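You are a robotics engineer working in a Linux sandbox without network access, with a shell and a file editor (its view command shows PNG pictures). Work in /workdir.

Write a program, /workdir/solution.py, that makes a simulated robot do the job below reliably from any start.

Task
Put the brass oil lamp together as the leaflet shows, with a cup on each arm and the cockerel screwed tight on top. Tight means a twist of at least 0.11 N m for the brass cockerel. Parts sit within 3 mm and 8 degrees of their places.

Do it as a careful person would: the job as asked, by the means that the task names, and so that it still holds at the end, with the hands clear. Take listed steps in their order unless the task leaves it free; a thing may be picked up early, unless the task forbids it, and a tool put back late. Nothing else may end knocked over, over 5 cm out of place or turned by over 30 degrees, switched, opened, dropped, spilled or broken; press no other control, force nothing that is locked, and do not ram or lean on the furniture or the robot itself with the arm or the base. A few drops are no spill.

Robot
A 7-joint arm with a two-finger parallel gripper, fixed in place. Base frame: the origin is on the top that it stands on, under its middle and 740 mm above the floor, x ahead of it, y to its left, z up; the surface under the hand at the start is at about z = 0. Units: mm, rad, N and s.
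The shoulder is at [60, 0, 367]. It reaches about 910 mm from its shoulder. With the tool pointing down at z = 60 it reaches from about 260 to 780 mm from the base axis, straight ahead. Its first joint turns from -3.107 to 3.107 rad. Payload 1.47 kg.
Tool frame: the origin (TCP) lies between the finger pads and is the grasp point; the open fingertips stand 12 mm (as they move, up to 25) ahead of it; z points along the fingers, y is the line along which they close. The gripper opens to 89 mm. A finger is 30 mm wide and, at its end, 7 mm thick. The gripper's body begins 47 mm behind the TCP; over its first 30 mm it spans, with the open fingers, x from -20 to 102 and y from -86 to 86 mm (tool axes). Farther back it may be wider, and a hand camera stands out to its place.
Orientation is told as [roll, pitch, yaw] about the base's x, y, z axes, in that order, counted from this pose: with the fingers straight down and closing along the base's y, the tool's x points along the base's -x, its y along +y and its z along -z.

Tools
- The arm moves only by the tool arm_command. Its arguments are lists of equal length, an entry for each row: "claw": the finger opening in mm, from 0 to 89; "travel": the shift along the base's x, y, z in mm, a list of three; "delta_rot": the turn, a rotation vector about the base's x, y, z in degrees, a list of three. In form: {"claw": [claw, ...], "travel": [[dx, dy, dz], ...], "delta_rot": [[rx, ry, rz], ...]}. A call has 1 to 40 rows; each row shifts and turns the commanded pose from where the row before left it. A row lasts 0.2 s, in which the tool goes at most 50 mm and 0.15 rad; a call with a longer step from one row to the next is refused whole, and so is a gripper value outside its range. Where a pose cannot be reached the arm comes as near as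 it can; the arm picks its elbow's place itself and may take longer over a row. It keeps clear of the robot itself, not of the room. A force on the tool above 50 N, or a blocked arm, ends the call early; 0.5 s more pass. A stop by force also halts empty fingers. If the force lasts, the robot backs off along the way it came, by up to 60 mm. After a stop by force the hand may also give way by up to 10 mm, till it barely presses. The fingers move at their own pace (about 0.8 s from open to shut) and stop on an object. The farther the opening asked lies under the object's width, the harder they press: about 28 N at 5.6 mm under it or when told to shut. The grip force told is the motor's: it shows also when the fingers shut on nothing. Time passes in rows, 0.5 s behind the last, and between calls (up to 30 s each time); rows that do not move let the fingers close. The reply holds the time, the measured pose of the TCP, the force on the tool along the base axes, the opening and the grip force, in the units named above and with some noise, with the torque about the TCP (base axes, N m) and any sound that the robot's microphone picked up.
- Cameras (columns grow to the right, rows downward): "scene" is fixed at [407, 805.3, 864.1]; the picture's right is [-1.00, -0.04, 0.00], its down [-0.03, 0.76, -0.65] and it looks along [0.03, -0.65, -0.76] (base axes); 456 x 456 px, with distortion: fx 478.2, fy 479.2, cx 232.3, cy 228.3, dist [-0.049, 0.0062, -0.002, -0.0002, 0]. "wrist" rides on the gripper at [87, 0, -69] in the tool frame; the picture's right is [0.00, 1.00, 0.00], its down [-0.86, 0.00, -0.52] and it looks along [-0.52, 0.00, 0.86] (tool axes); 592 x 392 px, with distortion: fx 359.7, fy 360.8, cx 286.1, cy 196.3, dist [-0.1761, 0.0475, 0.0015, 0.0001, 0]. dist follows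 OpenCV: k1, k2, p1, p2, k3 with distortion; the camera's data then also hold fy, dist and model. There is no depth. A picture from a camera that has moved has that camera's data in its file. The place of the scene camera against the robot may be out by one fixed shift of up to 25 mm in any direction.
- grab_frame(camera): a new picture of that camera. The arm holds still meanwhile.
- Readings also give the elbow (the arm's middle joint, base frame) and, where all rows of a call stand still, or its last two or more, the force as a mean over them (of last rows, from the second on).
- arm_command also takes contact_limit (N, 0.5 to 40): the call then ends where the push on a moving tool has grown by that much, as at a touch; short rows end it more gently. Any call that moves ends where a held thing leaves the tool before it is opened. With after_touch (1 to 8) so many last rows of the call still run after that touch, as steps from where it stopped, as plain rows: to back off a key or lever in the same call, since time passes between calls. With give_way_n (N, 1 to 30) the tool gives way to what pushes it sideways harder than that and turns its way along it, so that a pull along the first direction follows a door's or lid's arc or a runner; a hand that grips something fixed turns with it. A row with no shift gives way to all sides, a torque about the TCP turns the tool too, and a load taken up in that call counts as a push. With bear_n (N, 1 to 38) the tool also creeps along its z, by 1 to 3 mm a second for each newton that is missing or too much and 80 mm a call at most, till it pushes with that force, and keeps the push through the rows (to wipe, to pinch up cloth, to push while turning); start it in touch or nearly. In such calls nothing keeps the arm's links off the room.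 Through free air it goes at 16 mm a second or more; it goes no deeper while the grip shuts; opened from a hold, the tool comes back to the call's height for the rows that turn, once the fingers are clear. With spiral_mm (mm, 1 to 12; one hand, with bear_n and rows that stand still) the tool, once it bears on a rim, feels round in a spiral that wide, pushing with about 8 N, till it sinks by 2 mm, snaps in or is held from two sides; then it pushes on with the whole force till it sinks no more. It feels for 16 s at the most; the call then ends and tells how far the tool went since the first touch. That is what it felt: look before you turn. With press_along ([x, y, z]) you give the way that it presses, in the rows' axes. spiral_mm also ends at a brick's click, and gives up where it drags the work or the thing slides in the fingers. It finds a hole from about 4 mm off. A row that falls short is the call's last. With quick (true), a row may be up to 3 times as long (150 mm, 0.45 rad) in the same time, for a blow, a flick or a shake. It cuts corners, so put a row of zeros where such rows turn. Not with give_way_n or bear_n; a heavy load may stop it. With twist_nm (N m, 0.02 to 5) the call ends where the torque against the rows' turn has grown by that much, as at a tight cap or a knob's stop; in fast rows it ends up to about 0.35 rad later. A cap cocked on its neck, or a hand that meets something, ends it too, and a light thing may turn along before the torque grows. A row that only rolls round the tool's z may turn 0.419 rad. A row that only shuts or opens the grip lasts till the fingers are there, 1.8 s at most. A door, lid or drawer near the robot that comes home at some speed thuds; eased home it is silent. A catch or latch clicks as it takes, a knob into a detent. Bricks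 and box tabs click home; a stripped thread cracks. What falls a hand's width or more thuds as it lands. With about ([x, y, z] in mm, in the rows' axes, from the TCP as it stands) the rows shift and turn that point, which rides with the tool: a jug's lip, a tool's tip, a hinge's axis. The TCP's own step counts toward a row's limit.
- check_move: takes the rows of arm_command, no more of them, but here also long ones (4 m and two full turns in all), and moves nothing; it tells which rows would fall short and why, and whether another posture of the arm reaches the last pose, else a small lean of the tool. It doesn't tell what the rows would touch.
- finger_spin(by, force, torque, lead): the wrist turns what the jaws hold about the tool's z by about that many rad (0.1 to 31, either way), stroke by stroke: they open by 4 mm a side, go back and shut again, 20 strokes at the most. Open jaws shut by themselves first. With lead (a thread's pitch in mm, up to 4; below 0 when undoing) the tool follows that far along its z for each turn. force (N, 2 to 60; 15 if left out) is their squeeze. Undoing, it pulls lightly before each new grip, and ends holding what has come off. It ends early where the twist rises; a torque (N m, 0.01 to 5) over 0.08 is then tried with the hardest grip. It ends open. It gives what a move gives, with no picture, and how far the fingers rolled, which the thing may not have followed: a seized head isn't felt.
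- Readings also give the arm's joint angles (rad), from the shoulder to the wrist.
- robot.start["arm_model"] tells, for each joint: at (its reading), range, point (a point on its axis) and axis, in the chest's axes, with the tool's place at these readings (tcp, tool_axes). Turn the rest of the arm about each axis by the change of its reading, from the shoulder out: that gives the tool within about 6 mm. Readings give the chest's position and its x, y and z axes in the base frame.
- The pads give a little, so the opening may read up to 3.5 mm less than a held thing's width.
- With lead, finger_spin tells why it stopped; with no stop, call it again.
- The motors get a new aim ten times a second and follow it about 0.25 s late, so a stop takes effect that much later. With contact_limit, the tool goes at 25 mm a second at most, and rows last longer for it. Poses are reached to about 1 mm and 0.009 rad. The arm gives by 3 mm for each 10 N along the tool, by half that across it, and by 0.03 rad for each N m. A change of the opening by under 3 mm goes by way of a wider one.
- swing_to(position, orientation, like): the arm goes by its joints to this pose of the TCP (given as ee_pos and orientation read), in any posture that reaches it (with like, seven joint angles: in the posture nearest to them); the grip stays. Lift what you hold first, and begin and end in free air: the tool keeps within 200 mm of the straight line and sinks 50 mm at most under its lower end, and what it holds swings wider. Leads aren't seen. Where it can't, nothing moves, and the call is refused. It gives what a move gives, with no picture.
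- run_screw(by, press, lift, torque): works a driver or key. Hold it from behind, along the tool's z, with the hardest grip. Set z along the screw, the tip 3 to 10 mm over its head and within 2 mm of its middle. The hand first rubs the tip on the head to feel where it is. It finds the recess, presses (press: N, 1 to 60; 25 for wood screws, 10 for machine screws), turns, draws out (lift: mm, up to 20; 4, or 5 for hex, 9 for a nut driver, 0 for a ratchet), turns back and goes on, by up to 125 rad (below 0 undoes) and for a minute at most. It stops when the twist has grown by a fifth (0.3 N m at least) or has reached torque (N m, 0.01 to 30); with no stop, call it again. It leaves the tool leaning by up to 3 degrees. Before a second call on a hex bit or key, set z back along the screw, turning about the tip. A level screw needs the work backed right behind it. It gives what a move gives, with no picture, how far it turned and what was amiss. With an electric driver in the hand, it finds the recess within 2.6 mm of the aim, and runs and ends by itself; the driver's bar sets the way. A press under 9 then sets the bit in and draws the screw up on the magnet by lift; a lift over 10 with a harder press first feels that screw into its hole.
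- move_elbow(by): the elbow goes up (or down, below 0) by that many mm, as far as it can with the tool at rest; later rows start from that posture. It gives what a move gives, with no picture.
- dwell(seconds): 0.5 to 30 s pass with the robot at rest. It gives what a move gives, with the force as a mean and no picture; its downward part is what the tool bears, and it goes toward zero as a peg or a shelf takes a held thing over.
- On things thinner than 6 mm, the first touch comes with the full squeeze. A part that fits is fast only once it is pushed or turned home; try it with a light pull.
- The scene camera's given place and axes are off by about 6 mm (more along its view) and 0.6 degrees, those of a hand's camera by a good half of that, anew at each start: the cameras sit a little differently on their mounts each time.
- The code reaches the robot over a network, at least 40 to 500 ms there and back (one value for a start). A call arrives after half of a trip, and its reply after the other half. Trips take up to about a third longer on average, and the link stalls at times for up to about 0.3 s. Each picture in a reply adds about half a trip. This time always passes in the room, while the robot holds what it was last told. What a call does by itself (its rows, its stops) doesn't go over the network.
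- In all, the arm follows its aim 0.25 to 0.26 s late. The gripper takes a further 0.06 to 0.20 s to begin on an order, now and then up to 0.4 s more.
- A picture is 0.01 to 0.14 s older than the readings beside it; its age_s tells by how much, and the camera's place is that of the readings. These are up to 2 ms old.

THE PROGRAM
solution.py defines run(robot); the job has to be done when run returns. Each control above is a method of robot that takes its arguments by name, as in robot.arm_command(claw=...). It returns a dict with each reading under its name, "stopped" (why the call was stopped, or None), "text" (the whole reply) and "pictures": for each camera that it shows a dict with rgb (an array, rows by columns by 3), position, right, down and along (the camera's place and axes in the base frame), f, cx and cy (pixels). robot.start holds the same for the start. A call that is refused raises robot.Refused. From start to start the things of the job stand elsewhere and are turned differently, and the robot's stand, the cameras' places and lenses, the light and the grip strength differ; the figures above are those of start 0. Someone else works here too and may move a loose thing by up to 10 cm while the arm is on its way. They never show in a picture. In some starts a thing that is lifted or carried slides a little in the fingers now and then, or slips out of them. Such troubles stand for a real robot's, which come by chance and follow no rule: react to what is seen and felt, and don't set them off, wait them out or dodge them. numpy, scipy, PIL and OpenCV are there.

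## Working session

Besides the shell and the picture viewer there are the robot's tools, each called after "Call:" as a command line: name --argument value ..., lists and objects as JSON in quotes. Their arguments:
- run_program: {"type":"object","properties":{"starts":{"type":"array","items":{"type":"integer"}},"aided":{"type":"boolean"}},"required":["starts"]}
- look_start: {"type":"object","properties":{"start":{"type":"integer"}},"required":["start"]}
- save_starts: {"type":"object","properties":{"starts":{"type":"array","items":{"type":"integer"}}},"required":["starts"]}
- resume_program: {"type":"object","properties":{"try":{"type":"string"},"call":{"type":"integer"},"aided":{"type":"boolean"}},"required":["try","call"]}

Start 0 reads:
clock: 0.0
ee_pos: [533.2, -30.9, 247.9]
orientation: [0.0, -0.002, -0.002]
ft_force: [0.3, 0.4, -0.3]
ft_torque: [-0.02, 0.0, -0.01]
width: 88.9
grip_force: 0.2
joint angles: [-1.388, 0.777, 1.539, 2.087, -0.855, 1.189, -2.599]
elbow: [148.8, -194.6, 575.6]
chest position: [-0.1, -0.0, 366.8]
chest axes: [[1.0, 0.0, 0.0], [0.0, 1.0, 0.0], [0.0, 0.0, 1.0]]
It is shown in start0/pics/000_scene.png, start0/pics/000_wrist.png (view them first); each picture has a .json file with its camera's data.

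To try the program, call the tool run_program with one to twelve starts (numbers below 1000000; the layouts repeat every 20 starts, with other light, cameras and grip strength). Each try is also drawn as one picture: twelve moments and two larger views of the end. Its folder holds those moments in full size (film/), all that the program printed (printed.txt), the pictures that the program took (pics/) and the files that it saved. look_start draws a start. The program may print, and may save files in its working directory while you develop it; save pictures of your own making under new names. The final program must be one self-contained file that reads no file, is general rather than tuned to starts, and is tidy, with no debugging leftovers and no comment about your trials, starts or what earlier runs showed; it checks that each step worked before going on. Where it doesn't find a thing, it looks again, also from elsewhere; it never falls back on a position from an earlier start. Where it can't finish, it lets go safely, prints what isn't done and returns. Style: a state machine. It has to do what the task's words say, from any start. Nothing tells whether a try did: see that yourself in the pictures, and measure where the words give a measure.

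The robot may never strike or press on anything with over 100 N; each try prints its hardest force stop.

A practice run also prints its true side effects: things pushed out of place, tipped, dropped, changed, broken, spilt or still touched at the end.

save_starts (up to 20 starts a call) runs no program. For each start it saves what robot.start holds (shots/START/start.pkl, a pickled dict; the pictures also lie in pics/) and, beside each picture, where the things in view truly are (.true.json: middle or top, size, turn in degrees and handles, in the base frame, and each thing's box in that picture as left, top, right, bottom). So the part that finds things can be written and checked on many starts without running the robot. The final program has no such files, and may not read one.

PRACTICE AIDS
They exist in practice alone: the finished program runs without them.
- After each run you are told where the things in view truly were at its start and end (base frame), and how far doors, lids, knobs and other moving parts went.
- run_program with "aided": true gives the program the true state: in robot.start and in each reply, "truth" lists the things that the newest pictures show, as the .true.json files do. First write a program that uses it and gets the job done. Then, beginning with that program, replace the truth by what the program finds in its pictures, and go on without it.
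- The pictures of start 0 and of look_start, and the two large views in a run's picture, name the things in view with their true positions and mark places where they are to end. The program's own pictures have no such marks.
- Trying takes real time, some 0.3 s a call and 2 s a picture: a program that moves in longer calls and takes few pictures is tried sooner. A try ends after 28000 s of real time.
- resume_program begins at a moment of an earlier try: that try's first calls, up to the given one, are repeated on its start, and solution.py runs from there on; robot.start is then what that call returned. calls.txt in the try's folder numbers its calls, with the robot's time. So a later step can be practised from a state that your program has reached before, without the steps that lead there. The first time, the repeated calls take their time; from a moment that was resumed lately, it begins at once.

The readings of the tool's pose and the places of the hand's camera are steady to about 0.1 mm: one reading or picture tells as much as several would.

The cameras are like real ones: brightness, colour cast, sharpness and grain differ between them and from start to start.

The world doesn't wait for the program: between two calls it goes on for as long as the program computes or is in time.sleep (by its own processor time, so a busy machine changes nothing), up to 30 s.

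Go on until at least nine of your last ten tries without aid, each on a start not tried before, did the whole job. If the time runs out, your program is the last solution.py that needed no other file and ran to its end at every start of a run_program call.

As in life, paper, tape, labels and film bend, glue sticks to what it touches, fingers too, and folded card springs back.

```bash
cd /workdir; ls -laR . | head -50; cat start0/pics/*.json; nproc; python3 -c "import cv2, scipy, numpy, sys; print(cv2.__version__, scipy.__version__, numpy.__version__, sys.version)"
```

```text
.:
total 16
drwxr-xr-x  4 agent agent 4096 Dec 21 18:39 .
drwxr-xr-x 22 root  root  4096 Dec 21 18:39 ..
drwxr-xr-x  2 agent agent 4096 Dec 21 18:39 pics
drwxr-xr-x  3 agent agent 4096 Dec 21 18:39 start0

./pics:
total 8
drwxr-xr-x 2 agent agent 4096 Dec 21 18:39 .
drwxr-xr-x 4 agent agent 4096 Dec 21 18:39 ..

./start0:
total 12
drwxr-xr-x 3 agent agent 4096 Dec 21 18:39 .
drwxr-xr-x 4 agent agent 4096 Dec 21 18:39 ..
drwxr-xr-x 2 agent agent 4096 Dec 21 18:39 pics

./start0/pics:
total 532
drwxr-xr-x 2 agent agent   4096 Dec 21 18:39 .
drwxr-xr-x 3 agent agent   4096 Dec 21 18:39 ..
-rw-r--r-- 1 agent agent    274 Jan  1  1970 000_scene.json
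-rw-r--r-- 1 agent agent 251155 Jan  1  1970 000_scene.png
-rw-r--r-- 1 agent agent    271 Jan  1  1970 000_wrist.json
-rw-r--r-- 1 agent agent 274124 Jan  1  1970 000_wrist.png
{"position": [407.0, 805.3, 864.1], "right": [-0.9991, -0.0414, 0.0], "down": [-0.0315, 0.7606, -0.6484], "along": [0.0269, -0.6478, -0.7613], "f": 478.2, "cx": 232.3, "cy": 228.3, "fy": 479.2, "dist": [-0.049, 0.0062, -0.002, -0.0002, 0], "model": "radial", "age_s": 0.022}{"position": [447.3, -31.2, 317.2], "right": [0.0006, 1.0, -0.0012], "down": [0.8557, 0.0001, 0.5174], "along": [0.5174, -0.0013, -0.8557], "f": 359.7, "cx": 286.1, "cy": 196.3, "fy": 360.8, "dist": [-0.1761, 0.0475, 0.0015, 0.0001, 0], "model": "radial", "age_s": 0.028}2
4.12.0 1.16.1 2.3.5 3.13.15 (main, Aug  5 2026, 12:25:43) [GCC 15.3.0]
```

View /workdir/start0/pics/000_scene.png

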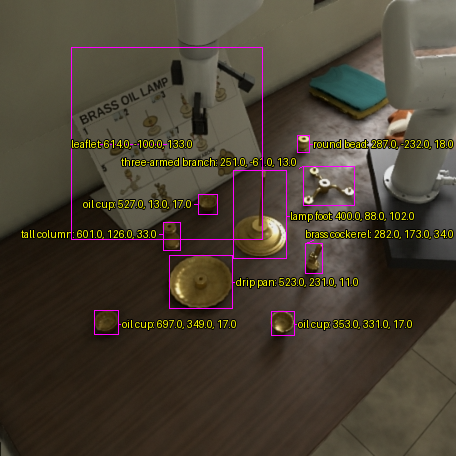

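View /workdir/start0/pics/000_wrist.png

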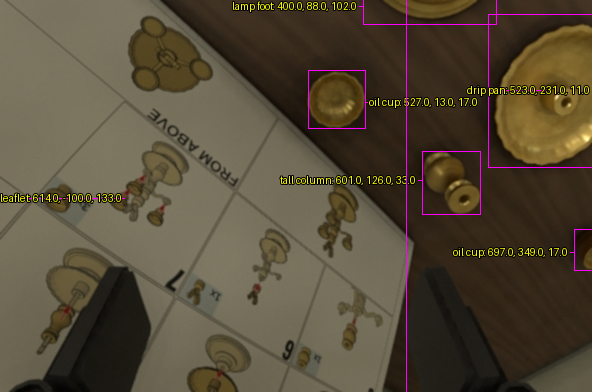

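Call:
save_starts --starts '[0,1,2,3,4,5,6,7,8,9,10,11,12,13,14,15,16,17,18,19]'

```text
shots/0: start.pkl, pics/000_scene.true.json, pics/000_wrist.true.json
shots/1: start.pkl, pics/000_scene.true.json, pics/000_wrist.true.json
shots/2: start.pkl, pics/000_scene.true.json, pics/000_wrist.true.json
shots/3: start.pkl, pics/000_scene.true.json, pics/000_wrist.true.json
shots/4: start.pkl, pics/000_scene.true.json, pics/000_wrist.true.json
shots/5: start.pkl, pics/000_scene.true.json, pics/000_wrist.true.json
shots/6: start.pkl, pics/000_scene.true.json, pics/000_wrist.true.json
shots/7: start.pkl, pics/000_scene.true.json, pics/000_wrist.true.json
shots/8: start.pkl, pics/000_scene.true.json, pics/000_wrist.true.json
shots/9: start.pkl, pics/000_scene.true.json, pics/000_wrist.true.json
shots/10: start.pkl, pics/000_scene.true.json, pics/000_wrist.true.json
shots/11: start.pkl, pics/000_scene.true.json, pics/000_wrist.true.json
shots/12: start.pkl, pics/000_scene.true.json, pics/000_wrist.true.json
shots/13: start.pkl, pics/000_scene.true.json, pics/000_wrist.true.json
shots/14: start.pkl, pics/000_scene.true.json, pics/000_wrist.true.json
shots/15: start.pkl, pics/000_scene.true.json, pics/000_wrist.true.json
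shots/16: start.pkl, pics/000_scene.true.json, pics/000_wrist.true.json
shots/17: start.pkl, pics/000_scene.true.json, pics/000_wrist.true.json
shots/18: start.pkl, pics/000_scene.true.json, pics/000_wrist.true.json
shots/19: start.pkl, pics/000_scene.true.json, pics/000_wrist.true.json
```

```bash
cd /workdir; ls -R shots/0; cat shots/0/pics/000_scene.true.json; echo; cat shots/0/pics/000_wrist.true.json; python3 -c "
import pickle
s=pickle.load(open('shots/0/start.pkl','rb'))
for k,v in s.items():
    if k=='pictures':
        for c,p in v.items():
            print(c,{a:(b if a!='rgb' else b.shape) for a,b in p.items()})
    else: print(k,v)
"; pip list 2>/dev/null; free -g
```

```text
shots/0:
pics
start.pkl

shots/0/pics:
000_scene.json
000_scene.png
000_scene.true.json
000_wrist.json
000_wrist.png
000_wrist.true.json
{"time_s": 0.0, "things": [{"name": "lamp foot", "centre": [400.0, 88.0, 102.0], "size": [124.0, 124.0, 205.0], "yaw": 104.0, "tilt": 0, "foot_top_z": [0.0, 205.0], "box": [233, 170, 286, 258]}, {"name": "drip pan", "centre": [523.0, 231.0, 11.0], "size": [134.0, 134.0, 22.0], "yaw": 47.0, "tilt": 0, "foot_top_z": [0.0, 22.0], "box": [169, 255, 232, 308]}, {"name": "tall column", "centre": [601.0, 126.0, 33.0], "size": [36.0, 35.0, 66.0], "yaw": 163.0, "tilt": 0, "foot_top_z": [0.0, 66.0], "box": [163, 222, 180, 250]}, {"name": "three-armed branch", "centre": [251.0, -61.0, 13.0], "size": [135.0, 120.0, 27.0], "yaw": -41.0, "tilt": 0, "foot_top_z": [-1.0, 26.0], "box": [303, 166, 354, 205]}, {"name": "oil cup", "centre": [697.0, 349.0, 17.0], "size": [46.0, 46.0, 34.0], "yaw": 46.0, "tilt": 0, "foot_top_z": [0.0, 34.0], "box": [94, 310, 118, 334]}, {"name": "oil cup", "centre": [527.0, 13.0, 17.0], "size": [46.0, 46.0, 34.0], "yaw": -149.0, "tilt": 0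, "foot_top_z": [0.0, 34.0], "box": [198, 194, 217, 214]}, {"name": "oil cup", "centre": [353.0, 331.0, 17.0], "size": [46.0, 46.0, 34.0], "yaw": 155.0, "tilt": 0, "foot_top_z": [0.0, 34.0], "box": [271, 311, 294, 335]}, {"name": "round bead", "centre": [287.0, -232.0, 18.0], "size": [32.0, 30.0, 36.0], "yaw": -165.0, "tilt": 0, "foot_top_z": [0.0, 36.0], "box": [297, 135, 309, 152]}, {"name": "brass cockerel", "centre": [282.0, 173.0, 34.0], "size": [51.0, 29.0, 68.0], "yaw": 57.0, "tilt": 0, "foot_top_z": [0.0, 68.0], "box": [305, 243, 322, 273]}, {"name": "leaflet", "centre": [614.0, -100.0, 133.0], "size": [420.0, 193.0, 265.0], "yaw": -135.0, "tilt": 0, "foot_top_z": [0.0, 265.0], "box": [71, 47, 262, 239]}]}
{"time_s": 0.0, "things": [{"name": "lamp foot", "centre": [400.0, 88.0, 102.0], "size": [124.0, 124.0, 205.0], "yaw": 104.0, "tilt": 0, "foot_top_z": [0.0, 205.0], "box": [363, -27, 496, 24]}, {"name": "drip pan", "centre": [523.0, 231.0, 11.0], "size": [134.0, 134.0, 22.0], "yaw": 47.0, "tilt": 0, "foot_top_z": [0.0, 22.0], "box": [488, 14, 603, 167]}, {"name": "tall column", "centre": [601.0, 126.0, 33.0], "size": [36.0, 35.0, 66.0], "yaw": 163.0, "tilt": 0, "foot_top_z": [0.0, 66.0], "box": [422, 151, 480, 214]}, {"name": "three-armed branch", "centre": [251.0, -61.0, 13.0], "size": [135.0, 120.0, 27.0], "yaw": -41.0, "tilt": 0, "foot_top_z": [-1.0, 26.0]}, {"name": "oil cup", "centre": [697.0, 349.0, 17.0], "size": [46.0, 46.0, 34.0], "yaw": 46.0, "tilt": 0, "foot_top_z": [0.0, 34.0], "box": [574, 229, 603, 270]}, {"name": "oil cup", "centre": [527.0, 13.0, 17.0], "size": [46.0, 46.0, 34.0], "yaw": -149.0, "tilt": 0, "foot_top_z": [0.0, 34.0], "box": [308, 70, 365, 128]}, {"name": "oil cup", "centre": [353.0, 331.0, 17.0], "size": [46.0, 46.0, 34.0], "yaw":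 155.0, "tilt": 0, "foot_top_z": [0.0, 34.0]}, {"name": "round bead", "centre": [287.0, -232.0, 18.0], "size": [32.0, 30.0, 36.0], "yaw": -165.0, "tilt": 0, "foot_top_z": [0.0, 36.0]}, {"name": "brass cockerel", "centre": [282.0, 173.0, 34.0], "size": [51.0, 29.0, 68.0], "yaw": 57.0, "tilt": 0, "foot_top_z": [0.0, 68.0]}, {"name": "leaflet", "centre": [614.0, -100.0, 133.0], "size": [420.0, 193.0, 265.0], "yaw": -135.0, "tilt": 0, "foot_top_z": [0.0, 265.0], "box": [-23, -25, 406, 419]}]}stopped None
text clock: 0.0
ee_pos: [533.2, -30.9, 247.9]
orientation: [0.0, -0.002, -0.002]
ft_force: [0.3, 0.4, -0.3]
ft_torque: [-0.02, 0.0, -0.01]
width: 88.9
grip_force: 0.2
joint angles: [-1.388, 0.777, 1.539, 2.087, -0.855, 1.189, -2.599]
elbow: [148.8, -194.6, 575.6]
chest position: [-0.1, -0.0, 366.8]
chest axes: [[1.0, 0.0, 0.0], [0.0, 1.0, 0.0], [0.0, 0.0, 1.0]]
clock 0.0
ee_pos [533.2, -30.9, 247.9]
orientation [0.0, -0.002, -0.002]
ft_force [0.3, 0.4, -0.3]
ft_torque [-0.02, 0.0, -0.01]
width 88.9
grip_force 0.2
joint angles [-1.388, 0.777, 1.539, 2.087, -0.855, 1.189, -2.599]
elbow [148.8, -194.6, 575.6]
chest position [-0.1, -0.0, 366.8]
chest axes [[1.0, 0.0, 0.0], [0.0, 1.0, 0.0], [0.0, 0.0, 1.0]]
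scene {'position': array([407. , 805.3, 864.1]), 'right': array([-0.9991, -0.0414,  0.    ]), 'down': array([-0.0315,  0.7606, -0.6484]), 'along': array([ 0.0269, -0.6478, -0.7613]), 'f': 478.2, 'cx': 232.3, 'cy': 228.3, 'fy': 479.2, 'dist': array([-0.049 ,  0.0062, -0.002 , -0.0002,  0.    ]), 'model': 'radial', 'age_s': 0.022, 'rgb': (456, 456, 3)}
wrist {'position': array([447.3, -31.2, 317.2]), 'right': array([ 6.0e-04,  1.0e+00, -1.2e-03]), 'down': array([8.557e-01, 1.000e-04, 5.174e-01]), 'along': array([ 0.5174, -0.0013, -0.8557]), 'f': 359.7, 'cx': 286.1, 'cy': 196.3, 'fy': 360.8, 'dist': array([-1.761e-01,  4.750e-02,  1.500e-03,  1.000e-04,  0.000e+00]), 'model': 'radial', 'age_s': 0.028, 'rgb': (392, 592, 3)}
arm_model {'at': [-1.38771, 0.77667, 1.53868, 2.08706, -0.85608, 1.18909, -2.59827], 'range': [[-3.05433, 3.05433], [-2.02458, 2.05949], [-3.05433, 3.05433], [-0.05236, 3.15905], [-3.05433, 3.05433], [-1.65806, 3.10669], [-3.05433, 3.05433]], 'point': [[60.0, 0.0, 0.0], [60.0, 0.0, 0.0], [97.4, -201.9, 209.0], [149.2, -193.6, 207.8], [468.0, -69.9, 127.7], [468.0, -69.9, 127.7], [533.2, -30.7, 30.8]], 'axis': [[0.0, 0.0, 1.0], [0.9833, 0.1821, 0.0], [0.1277, -0.6892, 0.7132], [-0.0983, 0.7067, 0.7006], [0.7953, 0.479, -0.3716], [-0.5163, 0.8564, -0.0009], [0.0012, -0.0003, -1.0]], 'slides': [False, False, False, False, False, False, False], 'tcp': [533.3, -30.7, -119.0], 'tool_axes': [[-1.0, 0.0009, -0.0012], [0.0009, 1.0, -0.0003], [0.0012, -0.0003, -1.0]]}
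               total        used        free      shared  buff/cache   available
Mem:               3           0           3           0           0           3
Swap:              0           0           0
```

```bash
cd /workdir; mkdir -p dev; cat > dev/mont.py <<'E'
import pickle, numpy as np, cv2, json
for cam,nc in (('scene',4),('wrist',3)):
    ims=[]
    for i in range(20):
        s=pickle.load(open(f'shots/{i}/start.pkl','rb'))
        im=s['pictures'][cam]['rgb'][:,:,::-1].copy()
        cv2.putText(im,str(i),(5,20),0,0.7,(0,255,255),2)
        ims.append(im)
    print(set(im.shape for im in ims))
    per=nc*3 if cam=='scene' else nc*3
    for k in range(0,20,per):
        sub=ims[k:k+per]
        while len(sub)%nc: sub.append(np.zeros_like(ims[0]))
        cv2.imwrite(f'dev/m_{cam}_{k}.png',np.vstack([np.hstack(sub[j:j+nc]) for j in range(0,len(sub),nc)]))
for i in range(20):
    t=json.load(open(f'shots/{i}/pics/000_scene.true.json'))
    s=pickle.load(open(f'shots/{i}/start.pkl','rb'))
    print(i, s['ee_pos'], s['orientation'], s['pictures']['scene']['position'], s['pictures']['scene']['along'], s['chest position'])
    for x in t['things']: print('   ',x['name'],x['centre'],x['size'],x['yaw'],x['tilt'],x['foot_top_z'])
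E
python3 dev/mont.py
```

```text
{(456, 456, 3)}
{(392, 592, 3)}
0 [533.2, -30.9, 247.9] [0.0, -0.002, -0.002] [407.  805.3 864.1] [ 0.0269 -0.6478 -0.7613] [-0.1, -0.0, 366.8]
    lamp foot [400.0, 88.0, 102.0] [124.0, 124.0, 205.0] 104.0 0 [0.0, 205.0]
    drip pan [523.0, 231.0, 11.0] [134.0, 134.0, 22.0] 47.0 0 [0.0, 22.0]
    tall column [601.0, 126.0, 33.0] [36.0, 35.0, 66.0] 163.0 0 [0.0, 66.0]
    three-armed branch [251.0, -61.0, 13.0] [135.0, 120.0, 27.0] -41.0 0 [-1.0, 26.0]
    oil cup [697.0, 349.0, 17.0] [46.0, 46.0, 34.0] 46.0 0 [0.0, 34.0]
    oil cup [527.0, 13.0, 17.0] [46.0, 46.0, 34.0] -149.0 0 [0.0, 34.0]
    oil cup [353.0, 331.0, 17.0] [46.0, 46.0, 34.0] 155.0 0 [0.0, 34.0]
    round bead [287.0, -232.0, 18.0] [32.0, 30.0, 36.0] -165.0 0 [0.0, 36.0]
    brass cockerel [282.0, 173.0, 34.0] [51.0, 29.0, 68.0] 57.0 0 [0.0, 68.0]
    leaflet [614.0, -100.0, 133.0] [420.0, 193.0, 265.0] -135.0 0 [0.0, 265.0]
1 [230.5, 345.9, 285.6] [0.0, 0.0, 0.0] [355.1 744.8 772.2] [ 0.0398 -0.6966 -0.7163] [-0.0, 0.1, 367.0]
    lamp foot [324.0, 154.0, 102.0] [124.0, 124.0, 205.0] 163.0 0 [0.0, 205.0]
    drip pan [605.0, 116.0, 11.0] [134.0, 134.0, 22.0] -129.0 0 [0.0, 22.0]
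    tall column [523.0, 24.0, 33.0] [36.0, 35.0, 66.0] -79.0 0 [0.0, 66.0]
    three-armed branch [273.0, -241.0, 13.0] [135.0, 120.0, 27.0] -28.0 0 [-1.0, 26.0]
    oil cup [434.0, 41.0, 17.0] [46.0, 46.0, 34.0] 147.0 0 [0.0, 34.0]
    oil cup [666.0, 300.0, 17.0] [46.0, 46.0, 34.0] -69.0 0 [0.0, 34.0]
    oil cup [475.0, 211.0, 17.0] [46.0, 46.0, 34.0] 100.0 0 [0.0, 34.0]
    round bead [378.0, -143.0, 18.0] [32.0, 30.0, 36.0] -27.0 0 [0.0, 36.0]
    brass cockerel [418.0, -36.0, 34.0] [51.0, 29.0, 68.0] -36.0 0 [0.0, 68.0]
2 [418.3, -6.3, 356.0] [0.0, 0.002, 0.0] [-397.9  366.2 1533.5] [ 0.4612 -0.3439 -0.818 ] [-0.1, 0.0, 366.9]
    lamp foot [300.0, -131.0, 102.0] [124.0, 124.0, 205.0] 17.0 0 [0.0, 205.0]
    drip pan [451.0, -318.0, 11.0] [134.0, 134.0, 22.0] -25.0 0 [0.0, 22.0]
    tall column [260.0, -308.0, 33.0] [36.0, 35.0, 66.0] -121.0 0 [0.0, 66.0]
    three-armed branch [52.0, -253.0, 13.0] [135.0, 120.0, 27.0] 172.0 0 [-1.0, 26.0]
    oil cup [617.0, -290.0, 17.0] [46.0, 46.0, 34.0] 24.0 0 [0.0, 34.0]
    oil cup [470.0, -77.0, 17.0] [46.0, 46.0, 34.0] -18.0 0 [0.0, 34.0]
    oil cup [775.0, -314.0, 17.0] [46.0, 46.0, 34.0] -145.0 0 [0.0, 34.0]
    round bead [328.0, -304.0, 18.0] [32.0, 30.0, 36.0] -105.0 0 [0.0, 36.0]
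    brass cockerel [273.0, -386.0, 34.0] [51.0, 29.0, 68.0] -97.0 0 [0.0, 68.0]
3 [95.7, -366.0, 317.4] [0.0, 0.0, -0.002] [-214.9 -929.2  654.3] [ 0.4077  0.6755 -0.6144] [-0.0, 0.2, 367.1]
    lamp foot [301.0, -336.0, 102.0] [124.0, 124.0, 205.0] -170.0 0 [0.0, 205.0]
    drip pan [298.0, -143.0, 11.0] [134.0, 134.0, 22.0] -135.0 0 [0.0, 22.0]
    tall column [109.0, -268.0, 33.0] [36.0, 35.0, 66.0] -176.0 0 [0.0, 66.0]
    three-armed branch [330.0, -628.0, 13.0] [135.0, 120.0, 27.0] 166.0 0 [-1.0, 26.0]
    oil cup [232.0, -481.0, 17.0] [46.0, 46.0, 34.0] 1.0 0 [0.0, 34.0]
    oil cup [111.0, -148.0, 17.0] [46.0, 46.0, 34.0] 79.0 0 [0.0, 34.0]
    oil cup [215.0, -2.0, 17.0] [46.0, 46.0, 34.0] 164.0 0 [0.0, 34.0]
    round bead [177.0, -556.0, 18.0] [32.0, 30.0, 36.0] 158.0 0 [0.0, 36.0]
    brass cockerel [154.0, -658.0, 34.0] [51.0, 29.0, 68.0] -126.0 0 [0.0, 68.0]
4 [434.5, 310.4, 355.2] [0.0, 0.0, 0.0] [480.6 806.2 791.4] [-0.0177 -0.6513 -0.7586] [-0.1, 0.0, 367.0]
    lamp foot [445.0, 104.0, 102.0] [124.0, 124.0, 205.0] 32.0 0 [0.0, 205.0]
    drip pan [649.0, 230.0, 11.0] [134.0, 134.0, 22.0] 24.0 0 [0.0, 22.0]
    tall column [322.0, 56.0, 33.0] [36.0, 35.0, 66.0] -121.0 0 [0.0, 66.0]
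    three-armed branch [378.0, -91.0, 13.0] [135.0, 120.0, 27.0] -168.0 0 [-1.0, 26.0]
    oil cup [430.0, 317.0, 17.0] [46.0, 46.0, 34.0] 15.0 0 [0.0, 34.0]
    oil cup [559.0, 437.0, 17.0] [46.0, 46.0, 34.0] 156.0 0 [0.0, 34.0]
    oil cup [735.0, 375.0, 17.0] [46.0, 46.0, 34.0] 6.0 0 [0.0, 34.0]
    round bead [514.0, -36.0, 18.0] [32.0, 30.0, 36.0] 110.0 0 [0.0, 36.0]
    brass cockerel [222.0, 18.0, 34.0] [51.0, 29.0, 68.0] -152.0 0 [0.0, 68.0]
5 [294.8, 301.1, 321.3] [0.0, 0.0, 0.0] [451.4 760.2 853.6] [ 0.0327 -0.6261 -0.779 ] [0.0, -0.1, 366.8]
    lamp foot [390.0, 198.0, 102.0] [124.0, 124.0, 205.0] 65.0 0 [0.0, 205.0]
    drip pan [587.0, 111.0, 11.0] [134.0, 134.0, 22.0] -44.0 0 [0.0, 22.0]
    tall column [455.0, 311.0, 33.0] [36.0, 35.0, 66.0] -57.0 0 [0.0, 66.0]
    three-armed branch [242.0, -170.0, 13.0] [135.0, 120.0, 27.0] 117.0 0 [-1.0, 26.0]
    oil cup [502.0, -11.0, 17.0] [46.0, 46.0, 34.0] -37.0 0 [0.0, 34.0]
    oil cup [675.0, 280.0, 17.0] [46.0, 46.0, 34.0] 48.0 0 [0.0, 34.0]
    oil cup [752.0, 355.0, 17.0] [46.0, 46.0, 34.0] 125.0 0 [0.0, 34.0]
    round bead [339.0, 52.0, 18.0] [32.0, 30.0, 36.0] -150.0 0 [0.0, 36.0]
    brass cockerel [367.0, -25.0, 34.0] [51.0, 29.0, 68.0] 74.0 0 [0.0, 68.0]
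6 [452.5, -169.5, 285.0] [0.0, 0.0, 0.0] [382.5 679.3 907.5] [ 0.1429 -0.5383 -0.8306] [-0.0, 0.1, 367.0]
    lamp foot [444.0, 51.0, 102.0] [124.0, 124.0, 205.0] -122.0 0 [0.0, 205.0]
    drip pan [747.0, 166.0, 11.0] [134.0, 134.0, 22.0] -16.0 0 [0.0, 22.0]
    tall column [536.0, 159.0, 33.0] [36.0, 35.0, 66.0] -123.0 0 [0.0, 66.0]
    three-armed branch [257.0, -98.0, 13.0] [135.0, 120.0, 27.0] 113.0 0 [-1.0, 26.0]
    oil cup [776.0, 394.0, 17.0] [46.0, 46.0, 34.0] 119.0 0 [0.0, 34.0]
    oil cup [491.0, 241.0, 17.0] [46.0, 46.0, 34.0] -28.0 0 [0.0, 34.0]
    oil cup [678.0, 374.0, 17.0] [46.0, 46.0, 34.0] 52.0 0 [0.0, 34.0]
    round bead [360.0, 133.0, 18.0] [32.0, 30.0, 36.0] -143.0 0 [0.0, 36.0]
    brass cockerel [146.0, -241.0, 34.0] [51.0, 29.0, 68.0] -126.0 0 [0.0, 68.0]
    leaflet [565.0, -173.0, 133.0] [420.0, 193.0, 265.0] -126.0 0 [0.0, 265.0]
7 [462.0, 24.7, 285.8] [0.0, 0.0, 0.0] [ 64.4 483.2 693. ] [ 0.4659 -0.5426 -0.6989] [0.2, 0.1, 367.0]
    lamp foot [409.0, 169.0, 102.0] [124.0, 124.0, 205.0] -147.0 0 [0.0, 205.0]
    drip pan [645.0, 190.0, 11.0] [134.0, 134.0, 22.0] -142.0 0 [0.0, 22.0]
    tall column [530.0, 32.0, 33.0] [36.0, 35.0, 66.0] 5.0 0 [0.0, 66.0]
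    three-armed branch [351.0, -106.0, 13.0] [135.0, 120.0, 27.0] -130.0 0 [-1.0, 26.0]
    oil cup [538.0, 279.0, 17.0] [46.0, 46.0, 34.0] 157.0 0 [0.0, 34.0]
    oil cup [681.0, 352.0, 17.0] [46.0, 46.0, 34.0] -56.0 0 [0.0, 34.0]
    oil cup [822.0, 342.0, 17.0] [46.0, 46.0, 34.0] -126.0 0 [0.0, 34.0]
    round bead [377.0, 36.0, 18.0] [32.0, 30.0, 36.0] -149.0 0 [0.0, 36.0]
    brass cockerel [291.0, 93.0, 34.0] [51.0, 29.0, 68.0] -133.0 0 [0.0, 68.0]
    leaflet [648.0, -104.0, 133.0] [420.0, 193.0, 265.0] -130.0 0 [0.0, 265.0]
8 [418.7, 196.4, 348.4] [0.0, 0.0, 0.0] [418.4 788.9 885.5] [ 0.0659 -0.5942 -0.8016] [0.2, 0.1, 366.9]
    lamp foot [356.0, 201.0, 102.0] [124.0, 124.0, 205.0] -121.0 0 [0.0, 205.0]
    drip pan [596.0, 211.0, 11.0] [134.0, 134.0, 22.0] 39.0 0 [0.0, 22.0]
    tall column [365.0, -94.0, 33.0] [36.0, 35.0, 66.0] -87.0 0 [0.0, 66.0]
    three-armed branch [483.0, 52.0, 13.0] [135.0, 120.0, 27.0] 41.0 0 [-1.0, 26.0]
    oil cup [452.0, 383.0, 17.0] [46.0, 46.0, 34.0] 111.0 0 [0.0, 34.0]
    oil cup [743.0, 444.0, 17.0] [46.0, 46.0, 34.0] 119.0 0 [0.0, 34.0]
    oil cup [783.0, 348.0, 17.0] [46.0, 46.0, 34.0] 97.0 0 [0.0, 34.0]
    round bead [320.0, 26.0, 18.0] [32.0, 30.0, 36.0] -115.0 0 [0.0, 36.0]
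    brass cockerel [216.0, -212.0, 34.0] [51.0, 29.0, 68.0] -114.0 0 [0.0, 68.0]
9 [160.8, 436.1, 317.3] [0.0, 0.0, 0.0] [ 39.1 625.1 963.8] [ 0.1592 -0.1662 -0.9732] [-0.2, 0.1, 367.2]
    lamp foot [276.0, 365.0, 102.0] [124.0, 124.0, 205.0] -90.0 0 [0.0, 205.0]
    drip pan [339.0, 599.0, 11.0] [134.0, 134.0, 22.0] 10.0 0 [0.0, 22.0]
    tall column [393.0, 240.0, 33.0] [36.0, 35.0, 66.0] -65.0 0 [0.0, 66.0]
    three-armed branch [92.0, 382.0, 13.0] [135.0, 120.0, 27.0] -83.0 0 [-1.0, 26.0]
    oil cup [389.0, 323.0, 17.0] [46.0, 46.0, 34.0] -13.0 0 [0.0, 34.0]
    oil cup [213.0, 545.0, 17.0] [46.0, 46.0, 34.0] 50.0 0 [0.0, 34.0]
    oil cup [161.0, 712.0, 17.0] [46.0, 46.0, 34.0] -147.0 0 [0.0, 34.0]
    round bead [88.0, 512.0, 18.0] [32.0, 30.0, 36.0] -143.0 0 [0.0, 36.0]
    brass cockerel [49.0, 240.0, 34.0] [51.0, 29.0, 68.0] -39.0 0 [0.0, 68.0]
10 [417.2, -51.4, 356.2] [0.0, 0.0, 0.0] [ 469.3  445.4 1049.2] [-0.0547 -0.1997 -0.9783] [-0.1, -0.1, 367.1]
    lamp foot [284.0, 50.0, 102.0] [124.0, 124.0, 205.0] -101.0 0 [0.0, 205.0]
    drip pan [640.0, 173.0, 11.0] [134.0, 134.0, 22.0] 114.0 0 [0.0, 22.0]
    tall column [399.0, -23.0, 33.0] [36.0, 35.0, 66.0] 2.0 0 [0.0, 66.0]
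    three-armed branch [290.0, -250.0, 13.0] [135.0, 120.0, 27.0] -72.0 0 [-1.0, 26.0]
    oil cup [743.0, 426.0, 17.0] [46.0, 46.0, 34.0] -146.0 0 [0.0, 34.0]
    oil cup [600.0, 341.0, 17.0] [46.0, 46.0, 34.0] 18.0 0 [0.0, 34.0]
    oil cup [442.0, 214.0, 17.0] [46.0, 46.0, 34.0] 55.0 0 [0.0, 34.0]
    round bead [462.0, -4.0, 18.0] [32.0, 30.0, 36.0] 134.0 0 [0.0, 36.0]
    brass cockerel [159.0, -198.0, 34.0] [51.0, 29.0, 68.0] -161.0 0 [0.0, 68.0]
    leaflet [665.0, -112.0, 133.0] [420.0, 193.0, 265.0] -135.0 0 [0.0, 265.0]
11 [400.0, 90.3, 269.6] [0.0, 0.0, 0.0] [ 245.3  486.4 1372. ] [ 0.1517 -0.21   -0.9659] [-0.0, 0.1, 367.0]
    lamp foot [311.0, 190.0, 102.0] [124.0, 124.0, 205.0] 157.0 0 [0.0, 205.0]
    drip pan [634.0, 208.0, 11.0] [134.0, 134.0, 22.0] -132.0 0 [0.0, 22.0]
    tall column [457.0, -66.0, 33.0] [36.0, 35.0, 66.0] 140.0 0 [0.0, 66.0]
    three-armed branch [476.0, 87.0, 13.0] [135.0, 120.0, 27.0] 104.0 0 [-1.0, 26.0]
    oil cup [440.0, 270.0, 17.0] [46.0, 46.0, 34.0] -105.0 0 [0.0, 34.0]
    oil cup [803.0, 291.0, 17.0] [46.0, 46.0, 34.0] 17.0 0 [0.0, 34.0]
    oil cup [620.0, 408.0, 17.0] [46.0, 46.0, 34.0] -37.0 0 [0.0, 34.0]
    round bead [440.0, -206.0, 18.0] [32.0, 30.0, 36.0] -32.0 0 [0.0, 36.0]
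    brass cockerel [264.0, -111.0, 34.0] [51.0, 29.0, 68.0] -166.0 0 [0.0, 68.0]
    leaflet [737.0, -2.0, 133.0] [420.0, 193.0, 265.0] -138.0 0 [0.0, 265.0]
12 [517.7, -132.1, 265.1] [0.0, 0.0, 0.002] [337.8 687.1 854.4] [ 0.0783 -0.5549 -0.8282] [0.0, 0.1, 367.1]
    lamp foot [509.0, 80.0, 102.0] [124.0, 124.0, 205.0] 125.0 0 [0.0, 205.0]
    drip pan [504.0, 462.0, 11.0] [134.0, 134.0, 22.0] 147.0 0 [0.0, 22.0]
    tall column [376.0, -108.0, 33.0] [36.0, 35.0, 66.0] 53.0 0 [0.0, 66.0]
    three-armed branch [269.0, 102.0, 13.0] [135.0, 120.0, 27.0] 87.0 0 [-1.0, 26.0]
    oil cup [448.0, 236.0, 17.0] [46.0, 46.0, 34.0] -62.0 0 [0.0, 34.0]
    oil cup [543.0, 297.0, 17.0] [46.0, 46.0, 34.0] 74.0 0 [0.0, 34.0]
    oil cup [591.0, 192.0, 17.0] [46.0, 46.0, 34.0] 26.0 0 [0.0, 34.0]
    round bead [320.0, -61.0, 18.0] [32.0, 30.0, 36.0] -168.0 0 [0.0, 36.0]
    brass cockerel [229.0, -147.0, 34.0] [51.0, 29.0, 68.0] 71.0 0 [0.0, 68.0]
    leaflet [524.0, -205.0, 133.0] [420.0, 193.0, 265.0] -129.0 0 [0.0, 265.0]
13 [257.2, 356.4, 310.0] [0.0, 0.0, 0.0] [428.2 848.9 754.8] [ 0.0323 -0.7059 -0.7075] [-0.1, -0.3, 367.1]
    lamp foot [515.0, 59.0, 102.0] [124.0, 124.0, 205.0] 117.0 0 [0.0, 205.0]
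    drip pan [685.0, 273.0, 11.0] [134.0, 134.0, 22.0] -89.0 0 [0.0, 22.0]
    tall column [303.0, 144.0, 33.0] [36.0, 35.0, 66.0] -67.0 0 [0.0, 66.0]
    three-armed branch [285.0, -31.0, 13.0] [135.0, 120.0, 27.0] -136.0 0 [-1.0, 26.0]
    oil cup [507.0, 386.0, 17.0] [46.0, 46.0, 34.0] 78.0 0 [0.0, 34.0]
    oil cup [444.0, 189.0, 17.0] [46.0, 46.0, 34.0] 128.0 0 [0.0, 34.0]
    oil cup [735.0, 438.0, 17.0] [46.0, 46.0, 34.0] -140.0 0 [0.0, 34.0]
    round bead [361.0, 105.0, 18.0] [32.0, 30.0, 36.0] -38.0 0 [0.0, 36.0]
    brass cockerel [420.0, -112.0, 34.0] [51.0, 29.0, 68.0] 39.0 0 [0.0, 68.0]
14 [390.3, -32.8, 347.6] [0.0, 0.0, 0.0] [442.5 531.5 960.6] [-0.0429 -0.2708 -0.9617] [-0.1, -0.1, 366.9]
    lamp foot [318.0, 202.0, 102.0] [124.0, 124.0, 205.0] -11.0 0 [0.0, 205.0]
    drip pan [636.0, 239.0, 11.0] [134.0, 134.0, 22.0] -131.0 0 [0.0, 22.0]
    tall column [488.0, 77.0, 33.0] [36.0, 35.0, 66.0] -150.0 0 [0.0, 66.0]
    three-armed branch [235.0, -33.0, 13.0] [135.0, 120.0, 27.0] -129.0 0 [-1.0, 26.0]
    oil cup [514.0, 300.0, 17.0] [46.0, 46.0, 34.0] 88.0 0 [0.0, 34.0]
    oil cup [525.0, 155.0, 17.0] [46.0, 46.0, 34.0] 105.0 0 [0.0, 34.0]
    oil cup [672.0, 443.0, 17.0] [46.0, 46.0, 34.0] -65.0 0 [0.0, 34.0]
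    round bead [391.0, 14.0, 18.0] [32.0, 30.0, 36.0] 96.0 0 [0.0, 36.0]
    brass cockerel [339.0, -125.0, 34.0] [51.0, 29.0, 68.0] 118.0 0 [0.0, 68.0]
    leaflet [674.0, -54.0, 133.0] [420.0, 193.0, 265.0] -136.0 0 [0.0, 265.0]
15 [462.7, -0.4, 256.6] [0.0, 0.0, 0.0] [ 190.9  381.9 1026.3] [ 0.2824 -0.2438 -0.9278] [0.0, -0.0, 367.0]
    lamp foot [521.0, 31.0, 102.0] [124.0, 124.0, 205.0] -56.0 0 [0.0, 205.0]
    drip pan [608.0, 163.0, 11.0] [134.0, 134.0, 22.0] -135.0 0 [0.0, 22.0]
    tall column [344.0, 96.0, 33.0] [36.0, 35.0, 66.0] -154.0 0 [0.0, 66.0]
    three-armed branch [327.0, -136.0, 13.0] [135.0, 120.0, 27.0] 1.0 0 [-1.0, 26.0]
    oil cup [842.0, 213.0, 17.0] [46.0, 46.0, 34.0] 71.0 0 [0.0, 34.0]
    oil cup [425.0, 111.0, 17.0] [46.0, 46.0, 34.0] -145.0 0 [0.0, 34.0]
    oil cup [661.0, 292.0, 17.0] [46.0, 46.0, 34.0] 14.0 0 [0.0, 34.0]
    round bead [429.0, -58.0, 18.0] [32.0, 30.0, 36.0] -138.0 0 [0.0, 36.0]
    brass cockerel [249.0, -2.0, 34.0] [51.0, 29.0, 68.0] 134.0 0 [0.0, 68.0]
    leaflet [662.0, -120.0, 133.0] [420.0, 193.0, 265.0] -135.0 0 [0.0, 265.0]
16 [238.8, -348.7, 270.1] [0.0, 0.0, 0.0] [-426.4 -782.4  716.4] [ 0.6284  0.5292 -0.5702] [0.1, 0.0, 367.1]
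    lamp foot [247.0, -331.0, 102.0] [124.0, 124.0, 205.0] 149.0 0 [0.0, 205.0]
    drip pan [230.0, -133.0, 11.0] [134.0, 134.0, 22.0] 6.0 0 [0.0, 22.0]
    tall column [51.0, -361.0, 33.0] [36.0, 35.0, 66.0] 41.0 0 [0.0, 66.0]
    three-armed branch [300.0, -589.0, 13.0] [135.0, 120.0, 27.0] 3.0 0 [-1.0, 26.0]
    oil cup [367.0, -48.0, 17.0] [46.0, 46.0, 34.0] -166.0 0 [0.0, 34.0]
    oil cup [-15.0, -164.0, 17.0] [46.0, 46.0, 34.0] -22.0 0 [0.0, 34.0]
    oil cup [308.0, 132.0, 17.0] [46.0, 46.0, 34.0] -141.0 0 [0.0, 34.0]
    round bead [123.0, -285.0, 18.0] [32.0, 30.0, 36.0] 89.0 0 [0.0, 36.0]
    brass cockerel [165.0, -480.0, 34.0] [51.0, 29.0, 68.0] 1.0 0 [0.0, 68.0]
    leaflet [495.0, -333.0, 133.0] [420.0, 193.0, 265.0] -90.0 0 [0.0, 265.0]
17 [462.5, -14.6, 294.1] [0.0, 0.0, 0.0] [379.4 746.6 826.9] [ 0.0446 -0.6239 -0.7802] [-0.1, 0.1, 367.0]
    lamp foot [489.0, 30.0, 102.0] [124.0, 124.0, 205.0] 51.0 0 [0.0, 205.0]
    drip pan [477.0, 272.0, 11.0] [134.0, 134.0, 22.0] 137.0 0 [0.0, 22.0]
    tall column [587.0, 194.0, 33.0] [36.0, 35.0, 66.0] 95.0 0 [0.0, 66.0]
    three-armed branch [308.0, -106.0, 13.0] [135.0, 120.0, 27.0] 27.0 0 [-1.0, 26.0]
    oil cup [309.0, 166.0, 17.0] [46.0, 46.0, 34.0] 151.0 0 [0.0, 34.0]
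    oil cup [449.0, 428.0, 17.0] [46.0, 46.0, 34.0] -155.0 0 [0.0, 34.0]
    oil cup [723.0, 185.0, 17.0] [46.0, 46.0, 34.0] -145.0 0 [0.0, 34.0]
    round bead [214.0, -6.0, 18.0] [32.0, 30.0, 36.0] 90.0 0 [0.0, 36.0]
    brass cockerel [186.0, -188.0, 34.0] [51.0, 29.0, 68.0] -103.0 0 [0.0, 68.0]
    leaflet [607.0, -118.0, 133.0] [420.0, 193.0, 265.0] -137.0 0 [0.0, 265.0]
18 [246.0, -470.2, 287.0] [0.0, 0.0, 0.0] [399.4 623.9 698.1] [-0.0211 -0.8449 -0.5345] [0.2, -0.0, 366.9]
    lamp foot [591.0, -188.0, 102.0] [124.0, 124.0, 205.0] 12.0 0 [0.0, 205.0]
    drip pan [332.0, -246.0, 11.0] [134.0, 134.0, 22.0] 107.0 0 [0.0, 22.0]
    tall column [220.0, -385.0, 33.0] [36.0, 35.0, 66.0] -66.0 0 [0.0, 66.0]
    three-armed branch [139.0, -264.0, 13.0] [135.0, 120.0, 27.0] -10.0 0 [-1.0, 26.0]
    oil cup [847.0, -277.0, 17.0] [46.0, 46.0, 34.0] 101.0 0 [0.0, 34.0]
    oil cup [731.0, -311.0, 17.0] [46.0, 46.0, 34.0] 167.0 0 [0.0, 34.0]
    oil cup [735.0, -191.0, 17.0] [46.0, 46.0, 34.0] -144.0 0 [0.0, 34.0]
    round bead [435.0, -79.0, 18.0] [32.0, 30.0, 36.0] 108.0 0 [0.0, 36.0]
    brass cockerel [311.0, -19.0, 34.0] [51.0, 29.0, 68.0] 79.0 0 [0.0, 68.0]
    leaflet [496.0, -480.0, 133.0] [420.0, 193.0, 265.0] 172.0 0 [0.0, 265.0]
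19 [339.9, 369.4, 332.0] [0.0, 0.0, 0.0] [1071.4   38.5  625.4] [-0.7813  0.1584 -0.6037] [-0.0, -0.0, 367.0]
    lamp foot [448.0, 291.0, 102.0] [124.0, 124.0, 205.0] 169.0 0 [0.0, 205.0]
    drip pan [185.0, 336.0, 11.0] [134.0, 134.0, 22.0] 4.0 0 [0.0, 22.0]
    tall column [506.0, 181.0, 33.0] [36.0, 35.0, 66.0] 165.0 0 [0.0, 66.0]
    three-armed branch [639.0, 259.0, 13.0] [135.0, 120.0, 27.0] 9.0 0 [-1.0, 26.0]
    oil cup [302.0, 123.0, 17.0] [46.0, 46.0, 34.0] 22.0 0 [0.0, 34.0]
    oil cup [-51.0, 291.0, 17.0] [46.0, 46.0, 34.0] -126.0 0 [0.0, 34.0]
    oil cup [26.0, 307.0, 17.0] [46.0, 46.0, 34.0] 93.0 0 [0.0, 34.0]
    round bead [201.0, 117.0, 18.0] [32.0, 30.0, 36.0] 96.0 0 [0.0, 36.0]
    brass cockerel [638.0, 125.0, 34.0] [51.0, 29.0, 68.0] 27.0 0 [0.0, 68.0]
    leaflet [391.0, 528.0, 133.0] [420.0, 193.0, 265.0] 2.0 0 [0.0, 265.0]
```

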